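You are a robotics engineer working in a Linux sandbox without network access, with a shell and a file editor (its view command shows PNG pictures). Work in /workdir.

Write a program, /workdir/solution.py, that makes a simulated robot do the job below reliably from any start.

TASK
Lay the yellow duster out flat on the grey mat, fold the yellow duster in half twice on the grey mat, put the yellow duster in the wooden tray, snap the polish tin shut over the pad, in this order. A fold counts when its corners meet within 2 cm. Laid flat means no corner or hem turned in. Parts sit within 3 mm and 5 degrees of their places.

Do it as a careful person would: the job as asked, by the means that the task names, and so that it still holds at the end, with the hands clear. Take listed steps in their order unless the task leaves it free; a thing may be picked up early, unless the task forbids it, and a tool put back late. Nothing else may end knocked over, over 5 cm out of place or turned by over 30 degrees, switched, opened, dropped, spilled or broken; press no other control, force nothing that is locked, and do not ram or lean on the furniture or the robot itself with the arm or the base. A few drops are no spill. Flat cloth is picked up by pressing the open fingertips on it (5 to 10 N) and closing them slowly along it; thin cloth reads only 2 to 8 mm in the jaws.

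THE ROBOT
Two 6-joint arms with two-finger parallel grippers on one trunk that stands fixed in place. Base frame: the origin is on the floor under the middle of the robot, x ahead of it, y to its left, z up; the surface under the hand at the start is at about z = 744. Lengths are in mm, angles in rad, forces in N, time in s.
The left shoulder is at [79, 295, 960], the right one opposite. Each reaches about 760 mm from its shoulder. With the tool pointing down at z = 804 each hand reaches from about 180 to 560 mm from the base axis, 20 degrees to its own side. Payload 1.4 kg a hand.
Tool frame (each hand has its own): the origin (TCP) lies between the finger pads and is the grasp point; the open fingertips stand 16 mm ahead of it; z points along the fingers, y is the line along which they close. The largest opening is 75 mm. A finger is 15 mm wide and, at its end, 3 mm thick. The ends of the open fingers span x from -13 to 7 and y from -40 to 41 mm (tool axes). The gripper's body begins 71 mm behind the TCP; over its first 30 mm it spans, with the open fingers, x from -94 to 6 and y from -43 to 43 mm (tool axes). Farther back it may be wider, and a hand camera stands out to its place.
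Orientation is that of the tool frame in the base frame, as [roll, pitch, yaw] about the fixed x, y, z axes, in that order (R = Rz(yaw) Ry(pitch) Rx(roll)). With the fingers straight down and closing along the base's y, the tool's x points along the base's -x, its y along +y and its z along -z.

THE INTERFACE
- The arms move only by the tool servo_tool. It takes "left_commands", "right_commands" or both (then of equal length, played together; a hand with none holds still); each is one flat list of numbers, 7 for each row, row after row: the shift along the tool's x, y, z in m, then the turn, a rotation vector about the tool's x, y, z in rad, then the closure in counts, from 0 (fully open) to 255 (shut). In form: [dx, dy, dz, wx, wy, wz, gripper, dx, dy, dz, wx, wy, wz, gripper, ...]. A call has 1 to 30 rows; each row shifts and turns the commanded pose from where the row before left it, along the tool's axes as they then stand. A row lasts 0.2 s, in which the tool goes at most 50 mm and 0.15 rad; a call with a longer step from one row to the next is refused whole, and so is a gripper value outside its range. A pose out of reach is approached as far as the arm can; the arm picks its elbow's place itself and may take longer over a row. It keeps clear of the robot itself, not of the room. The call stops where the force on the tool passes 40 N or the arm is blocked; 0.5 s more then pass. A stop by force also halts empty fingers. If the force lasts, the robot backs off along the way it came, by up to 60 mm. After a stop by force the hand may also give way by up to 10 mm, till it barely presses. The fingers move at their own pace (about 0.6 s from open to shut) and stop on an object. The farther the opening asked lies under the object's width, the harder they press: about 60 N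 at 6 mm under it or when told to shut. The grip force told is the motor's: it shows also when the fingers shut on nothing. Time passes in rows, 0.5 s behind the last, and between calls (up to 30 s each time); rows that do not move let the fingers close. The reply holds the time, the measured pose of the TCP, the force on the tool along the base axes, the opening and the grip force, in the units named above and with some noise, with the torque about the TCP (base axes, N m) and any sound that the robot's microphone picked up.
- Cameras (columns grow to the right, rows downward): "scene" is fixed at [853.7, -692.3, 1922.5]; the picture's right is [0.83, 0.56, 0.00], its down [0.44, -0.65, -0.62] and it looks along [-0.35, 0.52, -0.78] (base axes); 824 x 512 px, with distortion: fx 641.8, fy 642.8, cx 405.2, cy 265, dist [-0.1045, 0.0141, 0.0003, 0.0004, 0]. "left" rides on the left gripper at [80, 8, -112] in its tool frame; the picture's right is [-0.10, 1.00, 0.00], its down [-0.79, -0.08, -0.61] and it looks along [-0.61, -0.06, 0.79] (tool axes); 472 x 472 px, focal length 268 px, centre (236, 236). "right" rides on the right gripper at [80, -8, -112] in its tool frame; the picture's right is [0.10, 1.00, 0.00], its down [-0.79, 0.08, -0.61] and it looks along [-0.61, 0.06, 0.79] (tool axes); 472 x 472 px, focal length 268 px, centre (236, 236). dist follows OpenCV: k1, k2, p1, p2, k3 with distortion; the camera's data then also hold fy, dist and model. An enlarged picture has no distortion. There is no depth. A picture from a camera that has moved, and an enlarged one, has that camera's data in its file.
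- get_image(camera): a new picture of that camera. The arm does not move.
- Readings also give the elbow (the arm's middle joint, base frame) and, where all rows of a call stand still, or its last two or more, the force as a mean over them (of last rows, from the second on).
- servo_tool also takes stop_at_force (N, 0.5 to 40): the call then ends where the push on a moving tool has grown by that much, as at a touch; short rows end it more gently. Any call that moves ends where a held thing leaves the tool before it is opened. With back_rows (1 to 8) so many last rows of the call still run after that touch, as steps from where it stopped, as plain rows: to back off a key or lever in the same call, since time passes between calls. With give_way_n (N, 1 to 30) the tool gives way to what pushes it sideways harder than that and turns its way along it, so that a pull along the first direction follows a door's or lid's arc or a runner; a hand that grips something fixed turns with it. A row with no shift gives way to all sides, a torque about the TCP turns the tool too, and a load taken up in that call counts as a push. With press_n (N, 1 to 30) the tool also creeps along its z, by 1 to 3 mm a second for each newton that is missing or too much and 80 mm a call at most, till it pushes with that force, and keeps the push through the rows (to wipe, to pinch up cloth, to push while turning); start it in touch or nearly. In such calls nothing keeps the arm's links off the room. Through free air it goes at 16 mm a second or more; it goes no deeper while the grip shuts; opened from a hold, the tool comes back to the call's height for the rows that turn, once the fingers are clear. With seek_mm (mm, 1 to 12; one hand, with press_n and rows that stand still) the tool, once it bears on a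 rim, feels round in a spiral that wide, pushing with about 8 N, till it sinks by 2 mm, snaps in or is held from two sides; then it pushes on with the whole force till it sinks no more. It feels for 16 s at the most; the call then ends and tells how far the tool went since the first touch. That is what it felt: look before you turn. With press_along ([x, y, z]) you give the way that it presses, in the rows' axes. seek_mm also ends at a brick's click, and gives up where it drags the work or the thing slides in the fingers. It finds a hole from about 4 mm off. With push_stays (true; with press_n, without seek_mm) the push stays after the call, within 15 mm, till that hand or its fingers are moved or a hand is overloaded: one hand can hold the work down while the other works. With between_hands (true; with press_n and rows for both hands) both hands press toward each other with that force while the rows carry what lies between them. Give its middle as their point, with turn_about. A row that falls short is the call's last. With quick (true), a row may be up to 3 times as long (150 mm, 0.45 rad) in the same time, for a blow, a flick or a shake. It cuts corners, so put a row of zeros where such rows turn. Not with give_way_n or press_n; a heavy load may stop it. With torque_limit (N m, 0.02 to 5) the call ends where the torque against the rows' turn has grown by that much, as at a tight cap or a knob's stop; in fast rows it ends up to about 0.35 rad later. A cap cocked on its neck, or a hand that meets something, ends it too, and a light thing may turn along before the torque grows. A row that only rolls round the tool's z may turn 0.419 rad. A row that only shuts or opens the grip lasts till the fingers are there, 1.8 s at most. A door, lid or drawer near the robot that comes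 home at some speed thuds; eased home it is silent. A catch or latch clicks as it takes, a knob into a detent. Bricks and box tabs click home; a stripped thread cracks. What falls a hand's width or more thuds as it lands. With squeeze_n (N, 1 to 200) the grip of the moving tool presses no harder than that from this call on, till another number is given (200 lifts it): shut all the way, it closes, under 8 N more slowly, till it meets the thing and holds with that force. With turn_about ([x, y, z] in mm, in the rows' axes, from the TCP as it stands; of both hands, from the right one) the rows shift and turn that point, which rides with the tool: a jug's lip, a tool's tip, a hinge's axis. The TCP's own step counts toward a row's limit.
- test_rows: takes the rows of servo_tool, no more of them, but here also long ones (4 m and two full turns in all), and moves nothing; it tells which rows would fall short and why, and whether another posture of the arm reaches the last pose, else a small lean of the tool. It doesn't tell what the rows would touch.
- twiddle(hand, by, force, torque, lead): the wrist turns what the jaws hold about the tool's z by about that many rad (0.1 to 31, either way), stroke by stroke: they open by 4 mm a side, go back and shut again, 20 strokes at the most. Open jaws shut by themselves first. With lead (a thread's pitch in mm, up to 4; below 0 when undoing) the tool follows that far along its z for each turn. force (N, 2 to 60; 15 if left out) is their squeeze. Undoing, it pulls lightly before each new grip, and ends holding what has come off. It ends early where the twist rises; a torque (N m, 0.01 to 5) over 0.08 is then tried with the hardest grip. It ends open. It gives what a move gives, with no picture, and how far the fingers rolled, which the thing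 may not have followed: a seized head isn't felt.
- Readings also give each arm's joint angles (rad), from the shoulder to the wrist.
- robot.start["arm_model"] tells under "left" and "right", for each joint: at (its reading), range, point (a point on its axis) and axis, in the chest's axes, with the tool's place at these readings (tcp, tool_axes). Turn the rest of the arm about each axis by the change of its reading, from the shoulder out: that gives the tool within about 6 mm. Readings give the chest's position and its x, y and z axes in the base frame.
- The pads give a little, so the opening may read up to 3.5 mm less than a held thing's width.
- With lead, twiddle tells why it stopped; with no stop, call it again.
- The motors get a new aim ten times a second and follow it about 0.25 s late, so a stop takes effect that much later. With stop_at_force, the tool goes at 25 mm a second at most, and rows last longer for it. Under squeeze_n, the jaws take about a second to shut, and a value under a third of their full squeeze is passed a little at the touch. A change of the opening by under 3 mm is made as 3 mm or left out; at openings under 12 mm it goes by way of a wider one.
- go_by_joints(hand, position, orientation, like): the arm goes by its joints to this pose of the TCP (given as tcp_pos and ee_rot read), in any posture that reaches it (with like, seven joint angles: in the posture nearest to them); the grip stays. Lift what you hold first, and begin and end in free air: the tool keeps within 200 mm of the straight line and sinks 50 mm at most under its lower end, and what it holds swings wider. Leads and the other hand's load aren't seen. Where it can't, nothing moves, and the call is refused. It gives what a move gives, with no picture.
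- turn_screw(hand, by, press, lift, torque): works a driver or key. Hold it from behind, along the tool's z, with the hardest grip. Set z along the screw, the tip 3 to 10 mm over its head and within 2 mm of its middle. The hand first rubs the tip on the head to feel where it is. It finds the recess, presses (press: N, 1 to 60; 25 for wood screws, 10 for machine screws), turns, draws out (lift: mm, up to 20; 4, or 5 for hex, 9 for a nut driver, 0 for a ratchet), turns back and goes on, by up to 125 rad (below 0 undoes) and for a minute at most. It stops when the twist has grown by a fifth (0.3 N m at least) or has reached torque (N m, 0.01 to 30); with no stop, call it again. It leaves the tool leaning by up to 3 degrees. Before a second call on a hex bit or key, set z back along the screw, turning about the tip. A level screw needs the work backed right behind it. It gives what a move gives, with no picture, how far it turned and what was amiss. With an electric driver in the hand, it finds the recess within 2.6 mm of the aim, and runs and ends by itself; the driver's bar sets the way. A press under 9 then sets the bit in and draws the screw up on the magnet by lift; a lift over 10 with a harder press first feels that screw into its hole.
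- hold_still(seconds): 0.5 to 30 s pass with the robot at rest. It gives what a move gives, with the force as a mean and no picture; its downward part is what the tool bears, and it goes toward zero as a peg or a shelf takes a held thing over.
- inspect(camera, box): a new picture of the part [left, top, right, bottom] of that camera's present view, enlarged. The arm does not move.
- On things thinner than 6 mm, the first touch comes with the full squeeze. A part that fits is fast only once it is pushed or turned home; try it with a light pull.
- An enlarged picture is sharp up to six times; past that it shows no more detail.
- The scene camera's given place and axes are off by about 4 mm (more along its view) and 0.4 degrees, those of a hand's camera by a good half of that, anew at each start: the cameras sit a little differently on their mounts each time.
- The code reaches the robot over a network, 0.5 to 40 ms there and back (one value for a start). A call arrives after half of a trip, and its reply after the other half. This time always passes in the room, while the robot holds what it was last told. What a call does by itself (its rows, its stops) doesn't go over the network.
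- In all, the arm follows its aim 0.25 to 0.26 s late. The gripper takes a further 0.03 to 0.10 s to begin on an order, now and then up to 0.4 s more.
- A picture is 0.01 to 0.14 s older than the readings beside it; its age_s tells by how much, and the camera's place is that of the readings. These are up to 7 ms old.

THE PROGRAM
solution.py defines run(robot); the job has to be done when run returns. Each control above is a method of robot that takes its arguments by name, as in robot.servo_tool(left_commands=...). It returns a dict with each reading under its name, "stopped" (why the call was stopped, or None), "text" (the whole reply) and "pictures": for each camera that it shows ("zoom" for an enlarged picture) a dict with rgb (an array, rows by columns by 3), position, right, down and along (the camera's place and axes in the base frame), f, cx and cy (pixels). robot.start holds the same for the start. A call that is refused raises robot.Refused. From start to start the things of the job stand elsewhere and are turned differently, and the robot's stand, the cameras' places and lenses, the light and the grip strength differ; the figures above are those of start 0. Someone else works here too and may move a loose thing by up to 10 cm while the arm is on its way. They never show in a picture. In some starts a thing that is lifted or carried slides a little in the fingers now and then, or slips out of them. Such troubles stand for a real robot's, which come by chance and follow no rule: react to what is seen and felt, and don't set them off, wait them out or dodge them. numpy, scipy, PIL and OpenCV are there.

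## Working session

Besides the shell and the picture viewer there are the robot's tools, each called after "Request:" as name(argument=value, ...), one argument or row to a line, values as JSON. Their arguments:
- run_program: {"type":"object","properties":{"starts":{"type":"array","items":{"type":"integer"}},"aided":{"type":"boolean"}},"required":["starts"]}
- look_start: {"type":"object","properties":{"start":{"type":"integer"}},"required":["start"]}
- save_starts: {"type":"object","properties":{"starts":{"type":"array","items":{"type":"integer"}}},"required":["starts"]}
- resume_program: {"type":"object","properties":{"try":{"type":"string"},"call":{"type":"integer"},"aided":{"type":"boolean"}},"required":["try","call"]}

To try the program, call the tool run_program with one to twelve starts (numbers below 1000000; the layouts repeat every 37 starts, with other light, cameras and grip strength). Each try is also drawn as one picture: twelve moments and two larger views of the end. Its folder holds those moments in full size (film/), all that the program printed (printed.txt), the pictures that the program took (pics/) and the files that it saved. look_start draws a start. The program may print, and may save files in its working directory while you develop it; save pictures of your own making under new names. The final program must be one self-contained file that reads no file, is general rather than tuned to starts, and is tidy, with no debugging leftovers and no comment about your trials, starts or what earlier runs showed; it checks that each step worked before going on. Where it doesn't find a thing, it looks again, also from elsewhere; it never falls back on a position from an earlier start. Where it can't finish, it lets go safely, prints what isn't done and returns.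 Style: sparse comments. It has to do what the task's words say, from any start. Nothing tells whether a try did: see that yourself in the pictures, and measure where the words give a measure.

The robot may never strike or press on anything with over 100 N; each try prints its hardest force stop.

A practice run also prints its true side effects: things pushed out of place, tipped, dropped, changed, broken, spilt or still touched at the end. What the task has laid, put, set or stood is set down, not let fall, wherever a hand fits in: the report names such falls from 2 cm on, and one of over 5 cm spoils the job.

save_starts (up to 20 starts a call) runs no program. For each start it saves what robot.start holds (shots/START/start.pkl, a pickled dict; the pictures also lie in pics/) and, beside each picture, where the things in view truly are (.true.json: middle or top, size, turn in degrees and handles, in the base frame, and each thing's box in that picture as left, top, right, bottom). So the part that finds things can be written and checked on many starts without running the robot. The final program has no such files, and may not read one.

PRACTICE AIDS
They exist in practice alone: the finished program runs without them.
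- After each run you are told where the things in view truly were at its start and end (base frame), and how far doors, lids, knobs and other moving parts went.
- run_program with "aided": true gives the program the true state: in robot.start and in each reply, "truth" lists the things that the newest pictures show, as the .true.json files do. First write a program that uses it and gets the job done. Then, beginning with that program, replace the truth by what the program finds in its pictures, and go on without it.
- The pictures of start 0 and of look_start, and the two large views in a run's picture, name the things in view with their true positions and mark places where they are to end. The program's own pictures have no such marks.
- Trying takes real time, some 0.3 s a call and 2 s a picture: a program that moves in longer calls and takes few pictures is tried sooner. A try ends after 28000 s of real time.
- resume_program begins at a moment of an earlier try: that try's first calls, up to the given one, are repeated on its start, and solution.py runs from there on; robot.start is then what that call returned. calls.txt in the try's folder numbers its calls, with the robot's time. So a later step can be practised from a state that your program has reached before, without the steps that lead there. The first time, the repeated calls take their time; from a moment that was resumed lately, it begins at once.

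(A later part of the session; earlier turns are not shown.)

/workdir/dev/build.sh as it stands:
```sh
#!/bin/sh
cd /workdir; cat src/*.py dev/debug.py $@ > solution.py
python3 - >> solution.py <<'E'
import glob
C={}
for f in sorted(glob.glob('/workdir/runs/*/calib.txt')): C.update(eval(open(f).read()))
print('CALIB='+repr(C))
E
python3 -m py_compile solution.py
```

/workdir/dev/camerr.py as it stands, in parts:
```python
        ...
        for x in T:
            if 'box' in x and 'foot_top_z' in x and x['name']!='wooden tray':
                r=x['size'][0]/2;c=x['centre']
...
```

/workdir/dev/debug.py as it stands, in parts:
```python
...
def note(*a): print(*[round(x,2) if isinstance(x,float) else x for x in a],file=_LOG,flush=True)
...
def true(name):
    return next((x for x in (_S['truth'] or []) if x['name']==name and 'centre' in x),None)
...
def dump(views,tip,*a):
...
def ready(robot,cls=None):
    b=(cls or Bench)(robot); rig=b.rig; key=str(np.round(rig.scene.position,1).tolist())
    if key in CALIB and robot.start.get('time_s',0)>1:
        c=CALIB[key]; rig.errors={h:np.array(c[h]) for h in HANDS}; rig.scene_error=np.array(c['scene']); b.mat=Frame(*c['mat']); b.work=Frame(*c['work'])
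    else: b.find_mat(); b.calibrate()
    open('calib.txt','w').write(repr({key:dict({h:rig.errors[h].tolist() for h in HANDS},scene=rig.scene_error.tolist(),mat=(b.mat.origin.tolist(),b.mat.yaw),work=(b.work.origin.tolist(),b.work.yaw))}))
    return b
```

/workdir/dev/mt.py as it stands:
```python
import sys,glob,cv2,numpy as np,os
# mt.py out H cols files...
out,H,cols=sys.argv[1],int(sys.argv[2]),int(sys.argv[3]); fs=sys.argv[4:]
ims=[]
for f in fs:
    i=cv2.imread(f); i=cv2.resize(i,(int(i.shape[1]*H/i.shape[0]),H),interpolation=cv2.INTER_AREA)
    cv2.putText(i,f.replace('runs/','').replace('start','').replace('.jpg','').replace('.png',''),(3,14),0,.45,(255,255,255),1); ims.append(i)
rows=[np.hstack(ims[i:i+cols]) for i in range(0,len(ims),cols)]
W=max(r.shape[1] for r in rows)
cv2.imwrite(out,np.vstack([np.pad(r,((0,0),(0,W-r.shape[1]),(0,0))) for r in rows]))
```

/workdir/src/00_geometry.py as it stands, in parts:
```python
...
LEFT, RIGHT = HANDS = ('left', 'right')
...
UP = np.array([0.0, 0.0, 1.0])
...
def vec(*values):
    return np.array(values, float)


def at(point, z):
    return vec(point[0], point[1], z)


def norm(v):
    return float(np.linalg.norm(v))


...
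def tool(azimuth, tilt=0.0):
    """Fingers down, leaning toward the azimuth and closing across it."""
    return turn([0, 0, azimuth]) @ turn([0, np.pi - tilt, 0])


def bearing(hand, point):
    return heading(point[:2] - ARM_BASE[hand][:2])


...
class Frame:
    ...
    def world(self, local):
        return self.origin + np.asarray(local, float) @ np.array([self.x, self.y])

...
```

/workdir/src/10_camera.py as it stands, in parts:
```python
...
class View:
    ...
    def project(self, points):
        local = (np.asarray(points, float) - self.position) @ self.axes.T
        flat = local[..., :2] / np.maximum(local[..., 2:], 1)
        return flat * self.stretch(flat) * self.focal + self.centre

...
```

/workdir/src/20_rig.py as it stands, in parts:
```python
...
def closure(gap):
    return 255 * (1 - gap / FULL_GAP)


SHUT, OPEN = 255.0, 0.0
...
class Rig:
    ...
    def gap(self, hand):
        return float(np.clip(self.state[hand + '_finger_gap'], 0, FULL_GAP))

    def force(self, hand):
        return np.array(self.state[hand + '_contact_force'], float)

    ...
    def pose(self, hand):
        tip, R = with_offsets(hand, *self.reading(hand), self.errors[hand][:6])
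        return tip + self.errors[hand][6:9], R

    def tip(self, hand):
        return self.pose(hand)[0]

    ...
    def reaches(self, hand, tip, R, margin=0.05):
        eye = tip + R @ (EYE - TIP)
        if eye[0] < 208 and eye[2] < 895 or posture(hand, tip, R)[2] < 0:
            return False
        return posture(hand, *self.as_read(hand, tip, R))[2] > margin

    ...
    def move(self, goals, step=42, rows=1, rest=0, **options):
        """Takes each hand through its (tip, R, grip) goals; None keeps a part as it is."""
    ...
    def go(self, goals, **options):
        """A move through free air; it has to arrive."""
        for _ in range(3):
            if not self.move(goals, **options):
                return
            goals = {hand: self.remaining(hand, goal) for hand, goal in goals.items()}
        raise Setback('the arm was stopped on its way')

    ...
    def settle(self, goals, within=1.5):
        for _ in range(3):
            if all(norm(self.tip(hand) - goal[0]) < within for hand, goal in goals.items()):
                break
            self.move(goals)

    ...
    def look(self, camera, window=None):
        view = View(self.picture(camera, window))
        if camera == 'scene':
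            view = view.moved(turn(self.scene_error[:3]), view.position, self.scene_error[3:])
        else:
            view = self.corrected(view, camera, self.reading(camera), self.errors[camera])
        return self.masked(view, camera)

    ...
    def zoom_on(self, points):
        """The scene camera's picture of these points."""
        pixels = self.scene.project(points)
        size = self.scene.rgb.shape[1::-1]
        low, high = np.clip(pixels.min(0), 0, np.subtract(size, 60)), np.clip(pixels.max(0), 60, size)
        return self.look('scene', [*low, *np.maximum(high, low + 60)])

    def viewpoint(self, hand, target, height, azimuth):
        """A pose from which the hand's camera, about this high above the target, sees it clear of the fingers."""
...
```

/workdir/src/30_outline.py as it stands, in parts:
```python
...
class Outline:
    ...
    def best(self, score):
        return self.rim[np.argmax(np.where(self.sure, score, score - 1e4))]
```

View /workdir/view/a.jpg

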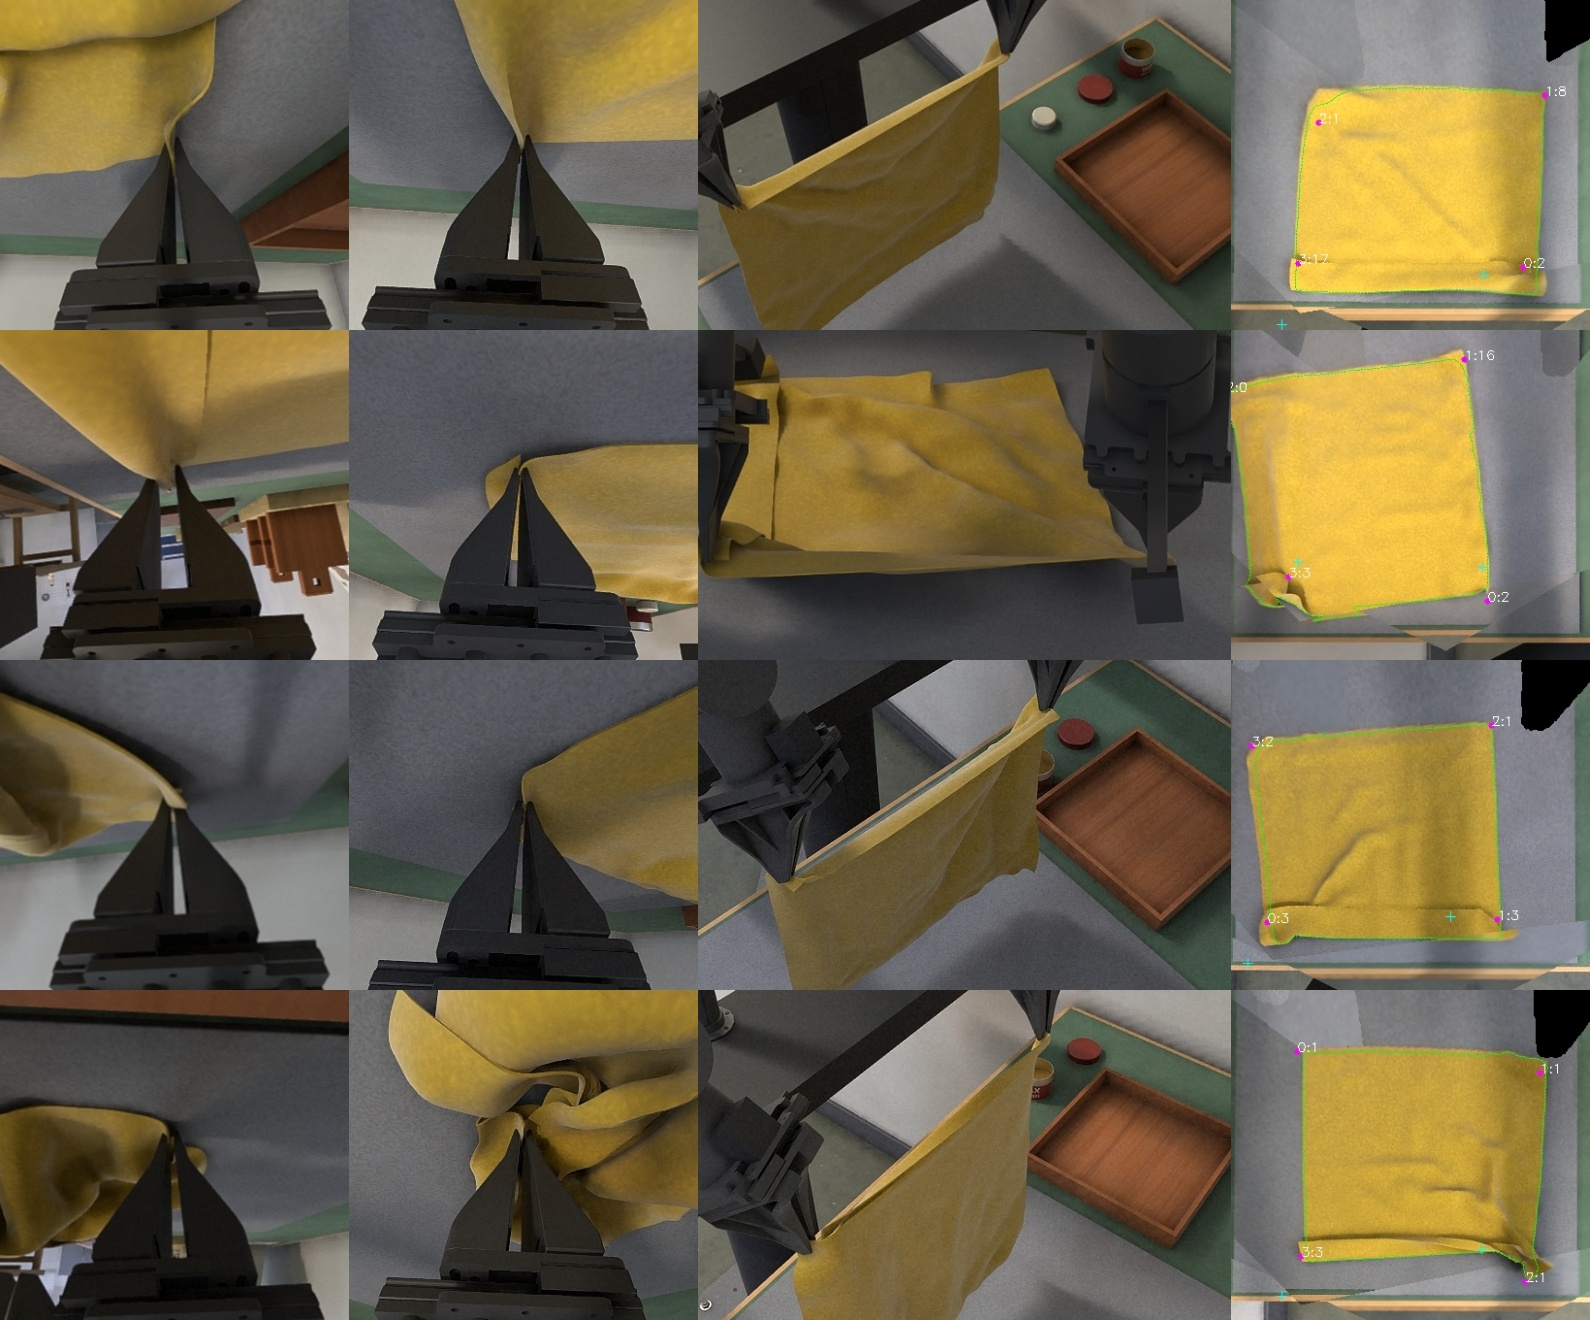

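```bash
cd /workdir && rm -rf runs/00[1-9]_*/pics runs/00[1-9]_*/film runs/010_*/pics; cat > dev/x7.py <<'E'
def main(robot):
    b=ready(robot); rig=b.rig; K=[0]
    b.rig.go({RIGHT:(vec(330,-330,1000),tool(0,.2),OPEN),LEFT:(*rig.viewpoint(LEFT,at(b.mat.world((-170,400)),740),330,0.0),OPEN)},rest=1)
    def keep(tag,view):
        K[0]+=1; _p.dump(dict(tag=tag,rgb=view.rgb,position=view.position,axes=view.axes,focal=view.focal,centre=view.centre,dist=view.dist,hidden=view.hidden,truth=_S['truth'],pose=rig.pose(LEFT),gap=rig.gap(LEFT),mat=b.mat.origin),open(f'k{K[0]:02d}.pkl','wb'))
        cv2.imwrite(f'k{K[0]:02d}.jpg',view.rgb[...,::-1])
    keep('over',rig.look(LEFT))
    keep('scene',rig.zoom_on([at(b.mat.world(p),740) for p in ((-260,230),(-260,620),(160,230),(160,620))]))
    P={n:vec(*true(f)['centre'][:2]) for n,f in (('pad','round pad'),('tin','polish tin'),('lid','polish tin lid'))}
    def orient(n):
        p=P[n]; best=[]
        for az in np.arange(-2,2,.1):
            R=tool(az)
            if all(rig.reaches(LEFT,at(p,z),R) for z in (742,860)):
                room=min(norm(p+s*45*R[:2,1]-q) for s in (-1,1) for m,q in P.items() if m!=n)
                best.append((-min(room,60)+8*abs(az-bearing(LEFT,p)),az))
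        return tool(min(best)[1])
    def close(tag,p,z):
        v=rig.look(LEFT); keep(tag,v); c=v.project(at(p,z)); h=100
        keep(tag+'_zoom',rig.look(LEFT,np.clip([*(c-h),*(c+h)],0,471)))
    def press(force,rows=4,**k): return rig.move({LEFT:(None,None,None)},rows=rows,press_n=force,**k)
    def fetch(n,top,lift,gap):
        R=orient(n); p=P[n]
        rig.go({LEFT:[(at(p,860),R,closure(gap)),(at(p,top+45),R,None)]},rest=1); close(n,p,top)
        rig.go({LEFT:(at(p,750),R,None)},step=25); rig.settle({LEFT:(at(p,749),R,None)},1)
        press(4); z=rig.tip(LEFT)[2]; note('touch',n,rig.tip(LEFT),rig.force(LEFT))
        rig.move({LEFT:(rig.tip(LEFT)+(lift+4)*UP,None,None)})
        rig.move({LEFT:(None,None,SHUT)},rows=2,squeeze_n=15 if n=='pad' else 30); h=rig.tip(LEFT)[2]-z; note('held',n,rig.gap(LEFT),'h',float(h))
        rig.go({LEFT:(at(p,850),R,None)},rest=1); close(n+'_held',p,850)
        note(true('round pad' if n=='pad' else 'polish tin lid'),rig.tip(LEFT))
        return h
    h=fetch('pad',757,9,56)
    R=orient('tin'); p=P['tin']; back=-45*R[:,0]
    rig.go({LEFT:(at(p,850)+back,R,None)},rest=1); close('tin_pad',p,786)
    rig.go({LEFT:(at(p,792+h),R,None)},step=25); rig.settle({LEFT:(at(p,792+h),R,None)},.7); close('tin_over',p,786)
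    press(3,rows=8); note('down',rig.tip(LEFT),rig.force(LEFT)); press(3,rows=5); note('down',rig.tip(LEFT),rig.force(LEFT))
    rig.move({LEFT:(None,None,closure(rig.gap(LEFT)+6))},rows=2); note('gap',rig.gap(LEFT))
    rig.go({LEFT:(at(p,850),R,None)},step=25,rest=1); close('tin_filled',p,786); note(true('round pad'),true('polish tin'))
    h=fetch('lid',753,3,75)
    P['tin']=p=vec(*true('polish tin')['centre'][:2])
    rig.go({LEFT:(at(p,850)+back,R,None)},rest=1); close('tin_lid',p,786)
    rig.go({LEFT:(at(p,793+h),R,None)},step=25); rig.settle({LEFT:(at(p,793+h),R,None)},.7); close('lid_over',p,786); note(true('polish tin lid'),true('polish tin'),rig.tip(LEFT))
    press(25,rows=8,seek_mm=5); note('seek',rig.tip(LEFT),rig.force(LEFT),rig.state['text'][-400:])
    close('lid_on',p,786); note(true('polish tin lid'),true('polish tin'))
    rig.move({LEFT:(None,None,OPEN)},rows=1)
    rig.go({LEFT:[(at(p,840),R,None),(None,None,SHUT),(at(p,800),R,None)]},step=25)
    press(30,rows=10); note('pushed',rig.tip(LEFT),rig.force(LEFT),rig.state['text'][-300:])
    rig.go({LEFT:[(at(p,850),R,None),(None,None,OPEN)]},rest=1); close('shut',p,790); note(true('polish tin lid'),true('polish tin'))
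E
dev/build.sh dev/x7.py
```

```text
(no output)
```

Request:
run_program(
  starts=[2,3,11,16,18],
  aided=true,
)

```text
start 2: the program ran to its end; ended at 76 s after 70 calls; force stops 0; side effects: none; picture: runs/015_start2/film.png
truly, at the start (base frame, mm): yellow duster middle [457.0, -2.0, 767.0], its own corners [[429.0, 36.0, 748.0], [360.0, -41.0, 756.0], [452.0, -18.0, 803.0], [579.0, 76.0, 747.0]], 26% lying open; grey mat top [545.0, -125.0, 744.0], turned -90.0 degrees; wooden tray top [560.0, 270.0, 746.0], turned -90.0 degrees; polish tin middle [365.0, 301.0, 763.0], turned 13.0 degrees; round pad middle [383.0, 193.0, 748.0], turned -48.0 degrees; polish tin lid middle [382.0, 429.0, 746.0], turned 132.0 degrees; wooden tray middle [560.0, 270.0, 755.0], turned -90.0 degrees
truly, at the end (base frame, mm): yellow duster middle [457.0, -2.0, 767.0], its own corners [[429.0, 36.0, 748.0], [360.0, -41.0, 756.0], [452.0, -18.0, 803.0], [579.0, 76.0, 747.0]], 26% lying open; grey mat top [545.0, -125.0, 744.0], turned -90.0 degrees; wooden tray top [560.0, 270.0, 746.0], turned -90.0 degrees; polish tin middle [365.0, 300.0, 763.0], turned 13.0 degrees; round pad middle [384.0, 197.0, 748.0], turned -49.0 degrees; polish tin lid middle [365.0, 300.0, 781.0], turned 106.0 degrees; wooden tray middle [560.0, 270.0, 755.0], turned -90.0 degrees; left chest side middle [545.0, -505.0, 813.0], turned -90.0 degrees; chest cover board middle [395.0, -565.0, 757.0], turned -90.0 degrees; chest partition middle [545.0, -565.0, 796.0], turned -90.0 degrees; right chest side middle [545.0, -625.0, 813.0], turned -90.0 degrees; board holder middle [570.0, -565.0, 751.0], turned -90.0 degrees

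start 3: the program ran to its end; ended at 91 s after 70 calls; force stops 0; side effects: none; picture: runs/015_start3/film.png
truly, at the start (base frame, mm): yellow duster middle [429.0, -57.0, 765.0], its own corners [[398.0, -18.0, 746.0], [331.0, -108.0, 746.0], [433.0, -54.0, 776.0], [549.0, -18.0, 746.0]], 25% lying open; grey mat top [495.0, -175.0, 744.0], turned -90.0 degrees; wooden tray top [510.0, 220.0, 746.0], turned -90.0 degrees; polish tin middle [269.0, 237.0, 763.0], turned -148.0 degrees; round pad middle [338.0, 120.0, 748.0], turned 163.0 degrees; polish tin lid middle [333.0, 366.0, 746.0], turned 95.0 degrees; wooden tray middle [510.0, 220.0, 755.0], turned -90.0 degrees
truly, at the end (base frame, mm): yellow duster middle [429.0, -57.0, 765.0], its own corners [[398.0, -18.0, 746.0], [331.0, -108.0, 746.0], [433.0, -54.0, 776.0], [549.0, -18.0, 746.0]], 25% lying open; grey mat top [495.0, -175.0, 744.0], turned -90.0 degrees; wooden tray top [510.0, 220.0, 746.0], turned -90.0 degrees; polish tin middle [248.0, 290.0, 763.0], turned -143.0 degrees; round pad middle [338.0, 120.0, 748.0], turned 163.0 degrees; polish tin lid middle [333.0, 366.0, 746.0], turned 95.0 degrees; wooden tray middle [510.0, 220.0, 755.0], turned -90.0 degrees; left chest side middle [495.0, -555.0, 813.0], turned -90.0 degrees; chest cover board middle [345.0, -615.0, 757.0], turned -90.0 degrees; chest partition middle [495.0, -615.0, 796.0], turned -90.0 degrees; board holder middle [520.0, -615.0, 751.0], turned -90.0 degrees; right chest side middle [495.0, -675.0, 813.0], turned -90.0 degrees; chest backboard middle [576.0, -615.0, 789.0], turned -90.0 degrees

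start 11: the program ran to its end; ended at 88 s after 69 calls; force stops 0; side effects: none; picture: runs/015_start11/film.png
truly, at the start (base frame, mm): yellow duster middle [444.0, 9.0, 766.0], its own corners [[390.0, 36.0, 745.0], [386.0, -88.0, 756.0], [537.0, -45.0, 748.0], [502.0, 141.0, 751.0]], 30% lying open; grey mat top [495.0, -125.0, 744.0], turned -90.0 degrees; wooden tray top [510.0, 270.0, 746.0], turned -90.0 degrees; polish tin middle [335.0, 248.0, 763.0], turned -85.0 degrees; round pad middle [345.0, 169.0, 748.0], turned -10.0 degrees; polish tin lid middle [300.0, 336.0, 746.0], turned 73.0 degrees; wooden tray middle [510.0, 270.0, 755.0], turned -90.0 degrees
truly, at the end (base frame, mm): yellow duster middle [444.0, 9.0, 766.0], its own corners [[390.0, 36.0, 745.0], [386.0, -88.0, 756.0], [537.0, -45.0, 748.0], [502.0, 141.0, 751.0]], 30% lying open; grey mat top [495.0, -125.0, 744.0], turned -90.0 degrees; wooden tray top [510.0, 270.0, 746.0], turned -90.0 degrees; polish tin middle [306.0, 203.0, 763.0], turned -94.0 degrees; round pad middle [345.0, 169.0, 748.0], turned -10.0 degrees; polish tin lid middle [300.0, 336.0, 746.0], turned 73.0 degrees; wooden tray middle [510.0, 270.0, 755.0], turned -90.0 degrees; left chest side middle [495.0, -505.0, 813.0], turned -90.0 degrees; chest cover board middle [345.0, -565.0, 757.0], turned -90.0 degrees; chest partition middle [495.0, -565.0, 796.0], turned -90.0 degrees; right chest side middle [495.0, -625.0, 813.0], turned -90.0 degrees; board holder middle [520.0, -565.0, 751.0], turned -90.0 degrees; chest backboard middle [576.0, -565.0, 789.0], turned -90.0 degrees

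start 16: the program ran to its end; ended at 74 s after 70 calls; force stops 0; side effects: none; picture: runs/015_start16/film.png
truly, at the start (base frame, mm): yellow duster middle [509.0, -31.0, 765.0], its own corners [[468.0, 5.0, 748.0], [428.0, -91.0, 747.0], [493.0, -88.0, 755.0], [621.0, 87.0, 748.0]], 30% lying open; grey mat top [595.0, -125.0, 744.0], turned -90.0 degrees; wooden tray top [610.0, 270.0, 746.0], turned -90.0 degrees; polish tin middle [411.0, 404.0, 763.0], turned 100.0 degrees; round pad middle [409.0, 202.0, 748.0], turned 9.0 degrees; polish tin lid middle [410.0, 313.0, 746.0], turned 39.0 degrees; wooden tray middle [610.0, 270.0, 755.0], turned -90.0 degrees
truly, at the end (base frame, mm): yellow duster middle [509.0, -31.0, 765.0], its own corners [[468.0, 5.0, 748.0], [428.0, -91.0, 747.0], [493.0, -88.0, 755.0], [621.0, 87.0, 748.0]], 30% lying open; grey mat top [595.0, -125.0, 744.0], turned -90.0 degrees; wooden tray top [610.0, 270.0, 746.0], turned -90.0 degrees; polish tin middle [407.0, 403.0, 763.0], turned 101.0 degrees; polish tin lid middle [407.0, 403.0, 781.0], turned 43.0 degrees; wooden tray middle [610.0, 270.0, 755.0], turned -90.0 degrees; chest cover board middle [445.0, -565.0, 757.0], turned -90.0 degrees; left chest side middle [595.0, -505.0, 813.0], turned -90.0 degrees; chest partition middle [595.0, -565.0, 796.0], turned -90.0 degrees

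start 18: the program ran to its end; ended at 86 s after 69 calls; force stops 0; side effects: none; picture: runs/015_start18/film.png
truly, at the start (base frame, mm): yellow duster middle [424.0, -80.0, 766.0], its own corners [[388.0, -62.0, 745.0], [353.0, -165.0, 746.0], [419.0, -81.0, 800.0], [486.0, 52.0, 747.0]], 23% lying open; grey mat top [595.0, -225.0, 744.0], turned -90.0 degrees; wooden tray top [610.0, 170.0, 746.0], turned -90.0 degrees; polish tin middle [418.0, 196.0, 763.0], turned 78.0 degrees; round pad middle [385.0, 84.0, 748.0], turned 130.0 degrees; polish tin lid middle [498.0, 349.0, 746.0], turned -126.0 degrees; wooden tray middle [610.0, 170.0, 755.0], turned -90.0 degrees
truly, at the end (base frame, mm): yellow duster middle [424.0, -80.0, 766.0], its own corners [[388.0, -62.0, 745.0], [353.0, -165.0, 746.0], [419.0, -81.0, 800.0], [486.0, 52.0, 747.0]], 23% lying open; grey mat top [595.0, -225.0, 744.0], turned -90.0 degrees; wooden tray top [610.0, 170.0, 746.0], turned -90.0 degrees; polish tin middle [431.0, 172.0, 763.0], turned 87.0 degrees; round pad middle [393.0, 71.0, 748.0], turned 127.0 degrees; polish tin lid middle [452.0, 351.0, 746.0], turned -124.0 degrees; wooden tray middle [610.0, 170.0, 755.0], turned -90.0 degrees; left chest side middle [595.0, -605.0, 813.0], turned -90.0 degrees
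```

```bash
cd /workdir; for s in 2 3 11 16 18; do echo == $s; grep -vE '^(  #|calib|left|right|chest|time)' runs/015_start$s/log.txt | sed -E "s/'(size|yaw|box)': (\[[^]]*\]|[-0-9.]+),? ?//g; s/'name': //g; s/'centre': //g; s/'foot_top_z'/z/g; s/\.0//g; s/polish //g" | cut -c1-190; done; grep -E 'seek|sound|heard' runs/015_start*/log.txt | grep '#' | cut -c1-420; python3 dev/mt.py view/a.jpg 300 6 runs/015_start3/k{01,02,03,04,05,07,08,09,11,12,13,14,15,17,18,19,21,23}.jpg
```

```text
== 2
touch pad [383.6 193.2 742.6] [ 0.9 -0.7  1.5]
held pad 0 h 12.53
{'round pad', [384, 197, 748], 'tilt': 0, z: [740, 757]} [383.1 192.3 848.1]
down [366.  300.8 797.8] [0.7 0.2 0.9]
down [365.6 300.6 792.1] [-0.8 -1.  -0.6]
gap 6
{'round pad', [384, 197, 748], 'tilt': 0, z: [740, 757]} {'tin', [365, 301, 763], 'tilt': 0, z: [740, 786]}
touch lid [381.  429.2 742.9] [-0.3  0.2  2.3]
held lid 56.4 h 4.97
{'tin lid', [382, 431, 849], 'tilt': 0, z: [842, 855]} [383.4 430.5 849.6]
{'tin lid', [364, 302, 798], 'tilt': 0, z: [792, 805]} {'tin', [365, 301, 763], 'tilt': 0, z: [740, 786]} [364.6 301.1 798.5]
seek [364.7 299.7 770.4] [1.4 0.2 4.5] 6]
the left tool went since the first touch: [-1.1, -0.5, -11.6]
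heard: snap
stopped in row 8 (left hand): it sank and bears again, or is held from two sides; the commanded pose is now the measured one
{'tin lid', [365, 301, 781], 'tilt': 0, z: [775, 788]} {'tin', [365, 301, 763], 'tilt': 0, z: [740, 786]}
pushed [359.8 300.9 781.3] [ 3.3  0.2 29.8] rasp_force: 0.1
{'tin lid', [365, 300, 781], 'tilt': 0, z: [775, 788]} {'tin', [365, 300, 763], 'tilt': 0, z: [740, 786]}
== 3
touch pad [336.1 120.3 744. ] [-0.4 -0.1  0.6]
held pad 0.9 h 10.77
{'round pad', [338, 120, 748], 'tilt': 0, z: [740, 757]} [338.2 117.8 848.6]
down [268.8 238.2 798.1] [-0.2 -1.2  0.2]
down [269.6 237.6 794. ] [-0.1 -0.1  0.6]
gap 7.8
{'round pad', [338, 120, 748], 'tilt': 0, z: [740, 757]} {'tin', [269, 237, 763], 'tilt': 0, z: [740, 786]}
touch lid [331.9 366.2 744.9] [-0.1 -0.4  0.8]
held lid 0 h 5.7
{'tin lid', [333, 366, 746], 'tilt': 0, z: [740, 753]} [330.3 364.3 850.3]
{'tin lid', [333, 366, 746], 'tilt': 0, z: [740, 753]} {'tin', [269, 237, 763], 'tilt': 0, z: [740, 786]} [269.4 236.7 798.3]
seek [267.7 233.4 760. ] [ 3.  -1.  11.7] 01, -01, -01]
the left tool went since the first touch: [-0.5, -3.8, 0.1]
{'tin lid', [333, 366, 746], 'tilt': 0, z: [740, 753]} {'tin', [269, 233, 763], 'tilt': 0, z: [740, 786]}
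pushed [258.3 236.3 737.9] [-0.2 -1.3  0.1] ap: 75
{'tin lid', [333, 366, 746], 'tilt': 0, z: [740, 753]} {'tin', [248, 290, 763], 'tilt': 0, z: [740, 786]}
== 11
touch pad [345.9 168.5 743.6] [0.3 0.3 1.1]
held pad 0 h 11.62
{'round pad', [345, 169, 748], 'tilt': 0, z: [740, 757]} [345.1 168.9 848.5]
down [334.6 248.4 796.8] [-0.5 -0.9  0.2]
down [335.2 248.2 791.8] [-0.7  0.3  0.2]
gap 6
{'round pad', [345, 169, 748], 'tilt': 0, z: [740, 757]} {'tin', [335, 248, 763], 'tilt': 0, z: [740, 786]}
touch lid [299.7 335.6 744.3] [-0.8  0.6  0. ]
held lid 0 h 5.52
{'tin lid', [300, 336, 746], 'tilt': 0, z: [740, 753]} [299.8 336.2 849.5]
{'tin lid', [300, 336, 746], 'tilt': 0, z: [740, 753]} {'tin', [335, 248, 763], 'tilt': 0, z: [740, 786]} [334.9 248.6 798.5]
seek [334.3 243.8 761.2] [3.1 0.9 9.3] 4, 02]
the left tool went since the first touch: [0.8, -4.1, -0.1]
{'tin lid', [300, 336, 746], 'tilt': 0, z: [740, 753]} {'tin', [336, 245, 763], 'tilt': 0, z: [740, 786]}
pushed [327.9 240.8 735.2] [1.3 1.1 6.7] 0
{'tin lid', [300, 336, 746], 'tilt': 0, z: [740, 753]} {'tin', [306, 203, 763], 'tilt': 0, z: [740, 786]}
== 16
touch pad [409.3 201.9 741.6] [0.  1.  0.4]
held pad 31.4 h 119
{'round pad', [404, 203, 847], 'tilt': 2, z: [838, 857]} [408.1 203.1 851. ]
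down [411.1 404.3 795.5] [ 0.5  0.2 -0.4]
down [411.2 404.8 789.2] [ 0.2 -0.3 -0.1]
gap 33.7
{'round pad', [412, 401, 774], 'tilt': 0, z: [766, 783]} {'tin', [411, 404, 763], 'tilt': 0, z: [740, 786]}
touch lid [409.1 313.4 742.1] [ 0.2 -0.1  0.6]
held lid 57 h 5.13
{'tin lid', [412, 311, 849], 'tilt': 0, z: [843, 856]} [412.2 313.  849.5]
{'tin lid', [413, 402, 798], 'tilt': 0, z: [792, 805]} {'tin', [411, 404, 763], 'tilt': 0, z: [740, 786]} [411.3 403.8 798.6]
seek [404.7 403.6 769.5] [-1.1  0.2  0.5] 85]
the left tool went since the first touch: [-6.6, 0.2, -22.8]
heard: snap
stopped in row 8 (left hand): it sank and bears again, or is held from two sides; the commanded pose is now the measured one
{'tin lid', [408, 403, 782], 'tilt': 1, z: [775, 788]} {'tin', [408, 403, 763], 'tilt': 1, z: [740, 787]}
pushed [408.7 403.8 781.7] [ 1.   1.9 29.7] _grasp_force: 0.1
{'tin lid', [407, 403, 781], 'tilt': 0, z: [775, 788]} {'tin', [407, 403, 763], 'tilt': 0, z: [740, 786]}
== 18
touch pad [384.7  84.4 742.7] [ 0.1  0.2 -0.1]
held pad 0 h 12.17
{'round pad', [393, 71, 748], 'tilt': 0, z: [740, 757]} [383.3  84.2 847.5]
down [417.2 196.1 797.2] [-0.8  0.5  0.3]
down [416.3 196.3 790.7] [-0.5 -1.1  0.2]
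gap 6.1
{'round pad', [393, 71, 748], 'tilt': 0, z: [740, 757]} {'tin', [418, 196, 763], 'tilt': 0, z: [740, 786]}
touch lid [497.2 349.5 742.4] [ 0.  -0.6  0.6]
held lid 55.9 h 5.41
{'tin lid', [452, 351, 746], 'tilt': 0, z: [740, 753]} [498.1 349.4 849.8]
{'tin lid', [452, 351, 746], 'tilt': 0, z: [740, 753]} {'tin', [418, 196, 763], 'tilt': 0, z: [740, 786]} [418.4 195.7 798.9]
seek [415.4 194.8 763.6] [ 0.5  3.4 10.8] [0, 02, -02]
the left tool went since the first touch: [0.8, 0.6, 0.2]
{'tin lid', [452, 351, 746], 'tilt': 0, z: [740, 753]} {'tin', [418, 197, 763], 'tilt': 0, z: [740, 786]}
pushed [420.7 189.2 779.7] [-0.3  1.  30. ] rasp_force: 0
{'tin lid', [452, 351, 746], 'tilt': 0, z: [740, 753]} {'tin', [431, 172, 763], 'tilt': 0, z: [740, 786]}
runs/015_start11/log.txt:  #61 servo_tool t=74.1 w=67 8 {'press_n': 25, 'seek_mm': 5} l[325, 248, 782] F[3, 1, 9] g0.0 the left tool went since the first touch: [0.8, -4.1, -0.1]
runs/015_start16/log.txt:  #62 servo_tool t=63.6 w=71 8 {'press_n': 25, 'seek_mm': 5} l[409, 405, 786] F[-1, 0, 0] g57.0 the left tool went since the first touch: [-6.6, 0.2, -22.8] heard: snap stopped in row 8 (left hand): it sank and bears again, or is held from two sides; the commanded pose is now the measured one
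runs/015_start18/log.txt:  #61 servo_tool t=72.5 w=63 8 {'press_n': 25, 'seek_mm': 5} l[405, 199, 784] F[0, 3, 11] g0.6 the left tool went since the first touch: [0.8, 0.6, 0.2]
runs/015_start2/log.txt:  #62 servo_tool t=65.5 w=66 8 {'press_n': 25, 'seek_mm': 5} l[364, 300, 788] F[1, 0, 4] g56.2 the left tool went since the first touch: [-1.1, -0.5, -11.6] heard: snap stopped in row 8 (left hand): it sank and bears again, or is held from two sides; the commanded pose is now the measured one
runs/015_start3/log.txt:  #62 servo_tool t=77.7 w=69 8 {'press_n': 25, 'seek_mm': 5} l[260, 241, 782] F[3, -1, 12] g0.0 the left tool went since the first touch: [-0.5, -3.8, 0.1]
```

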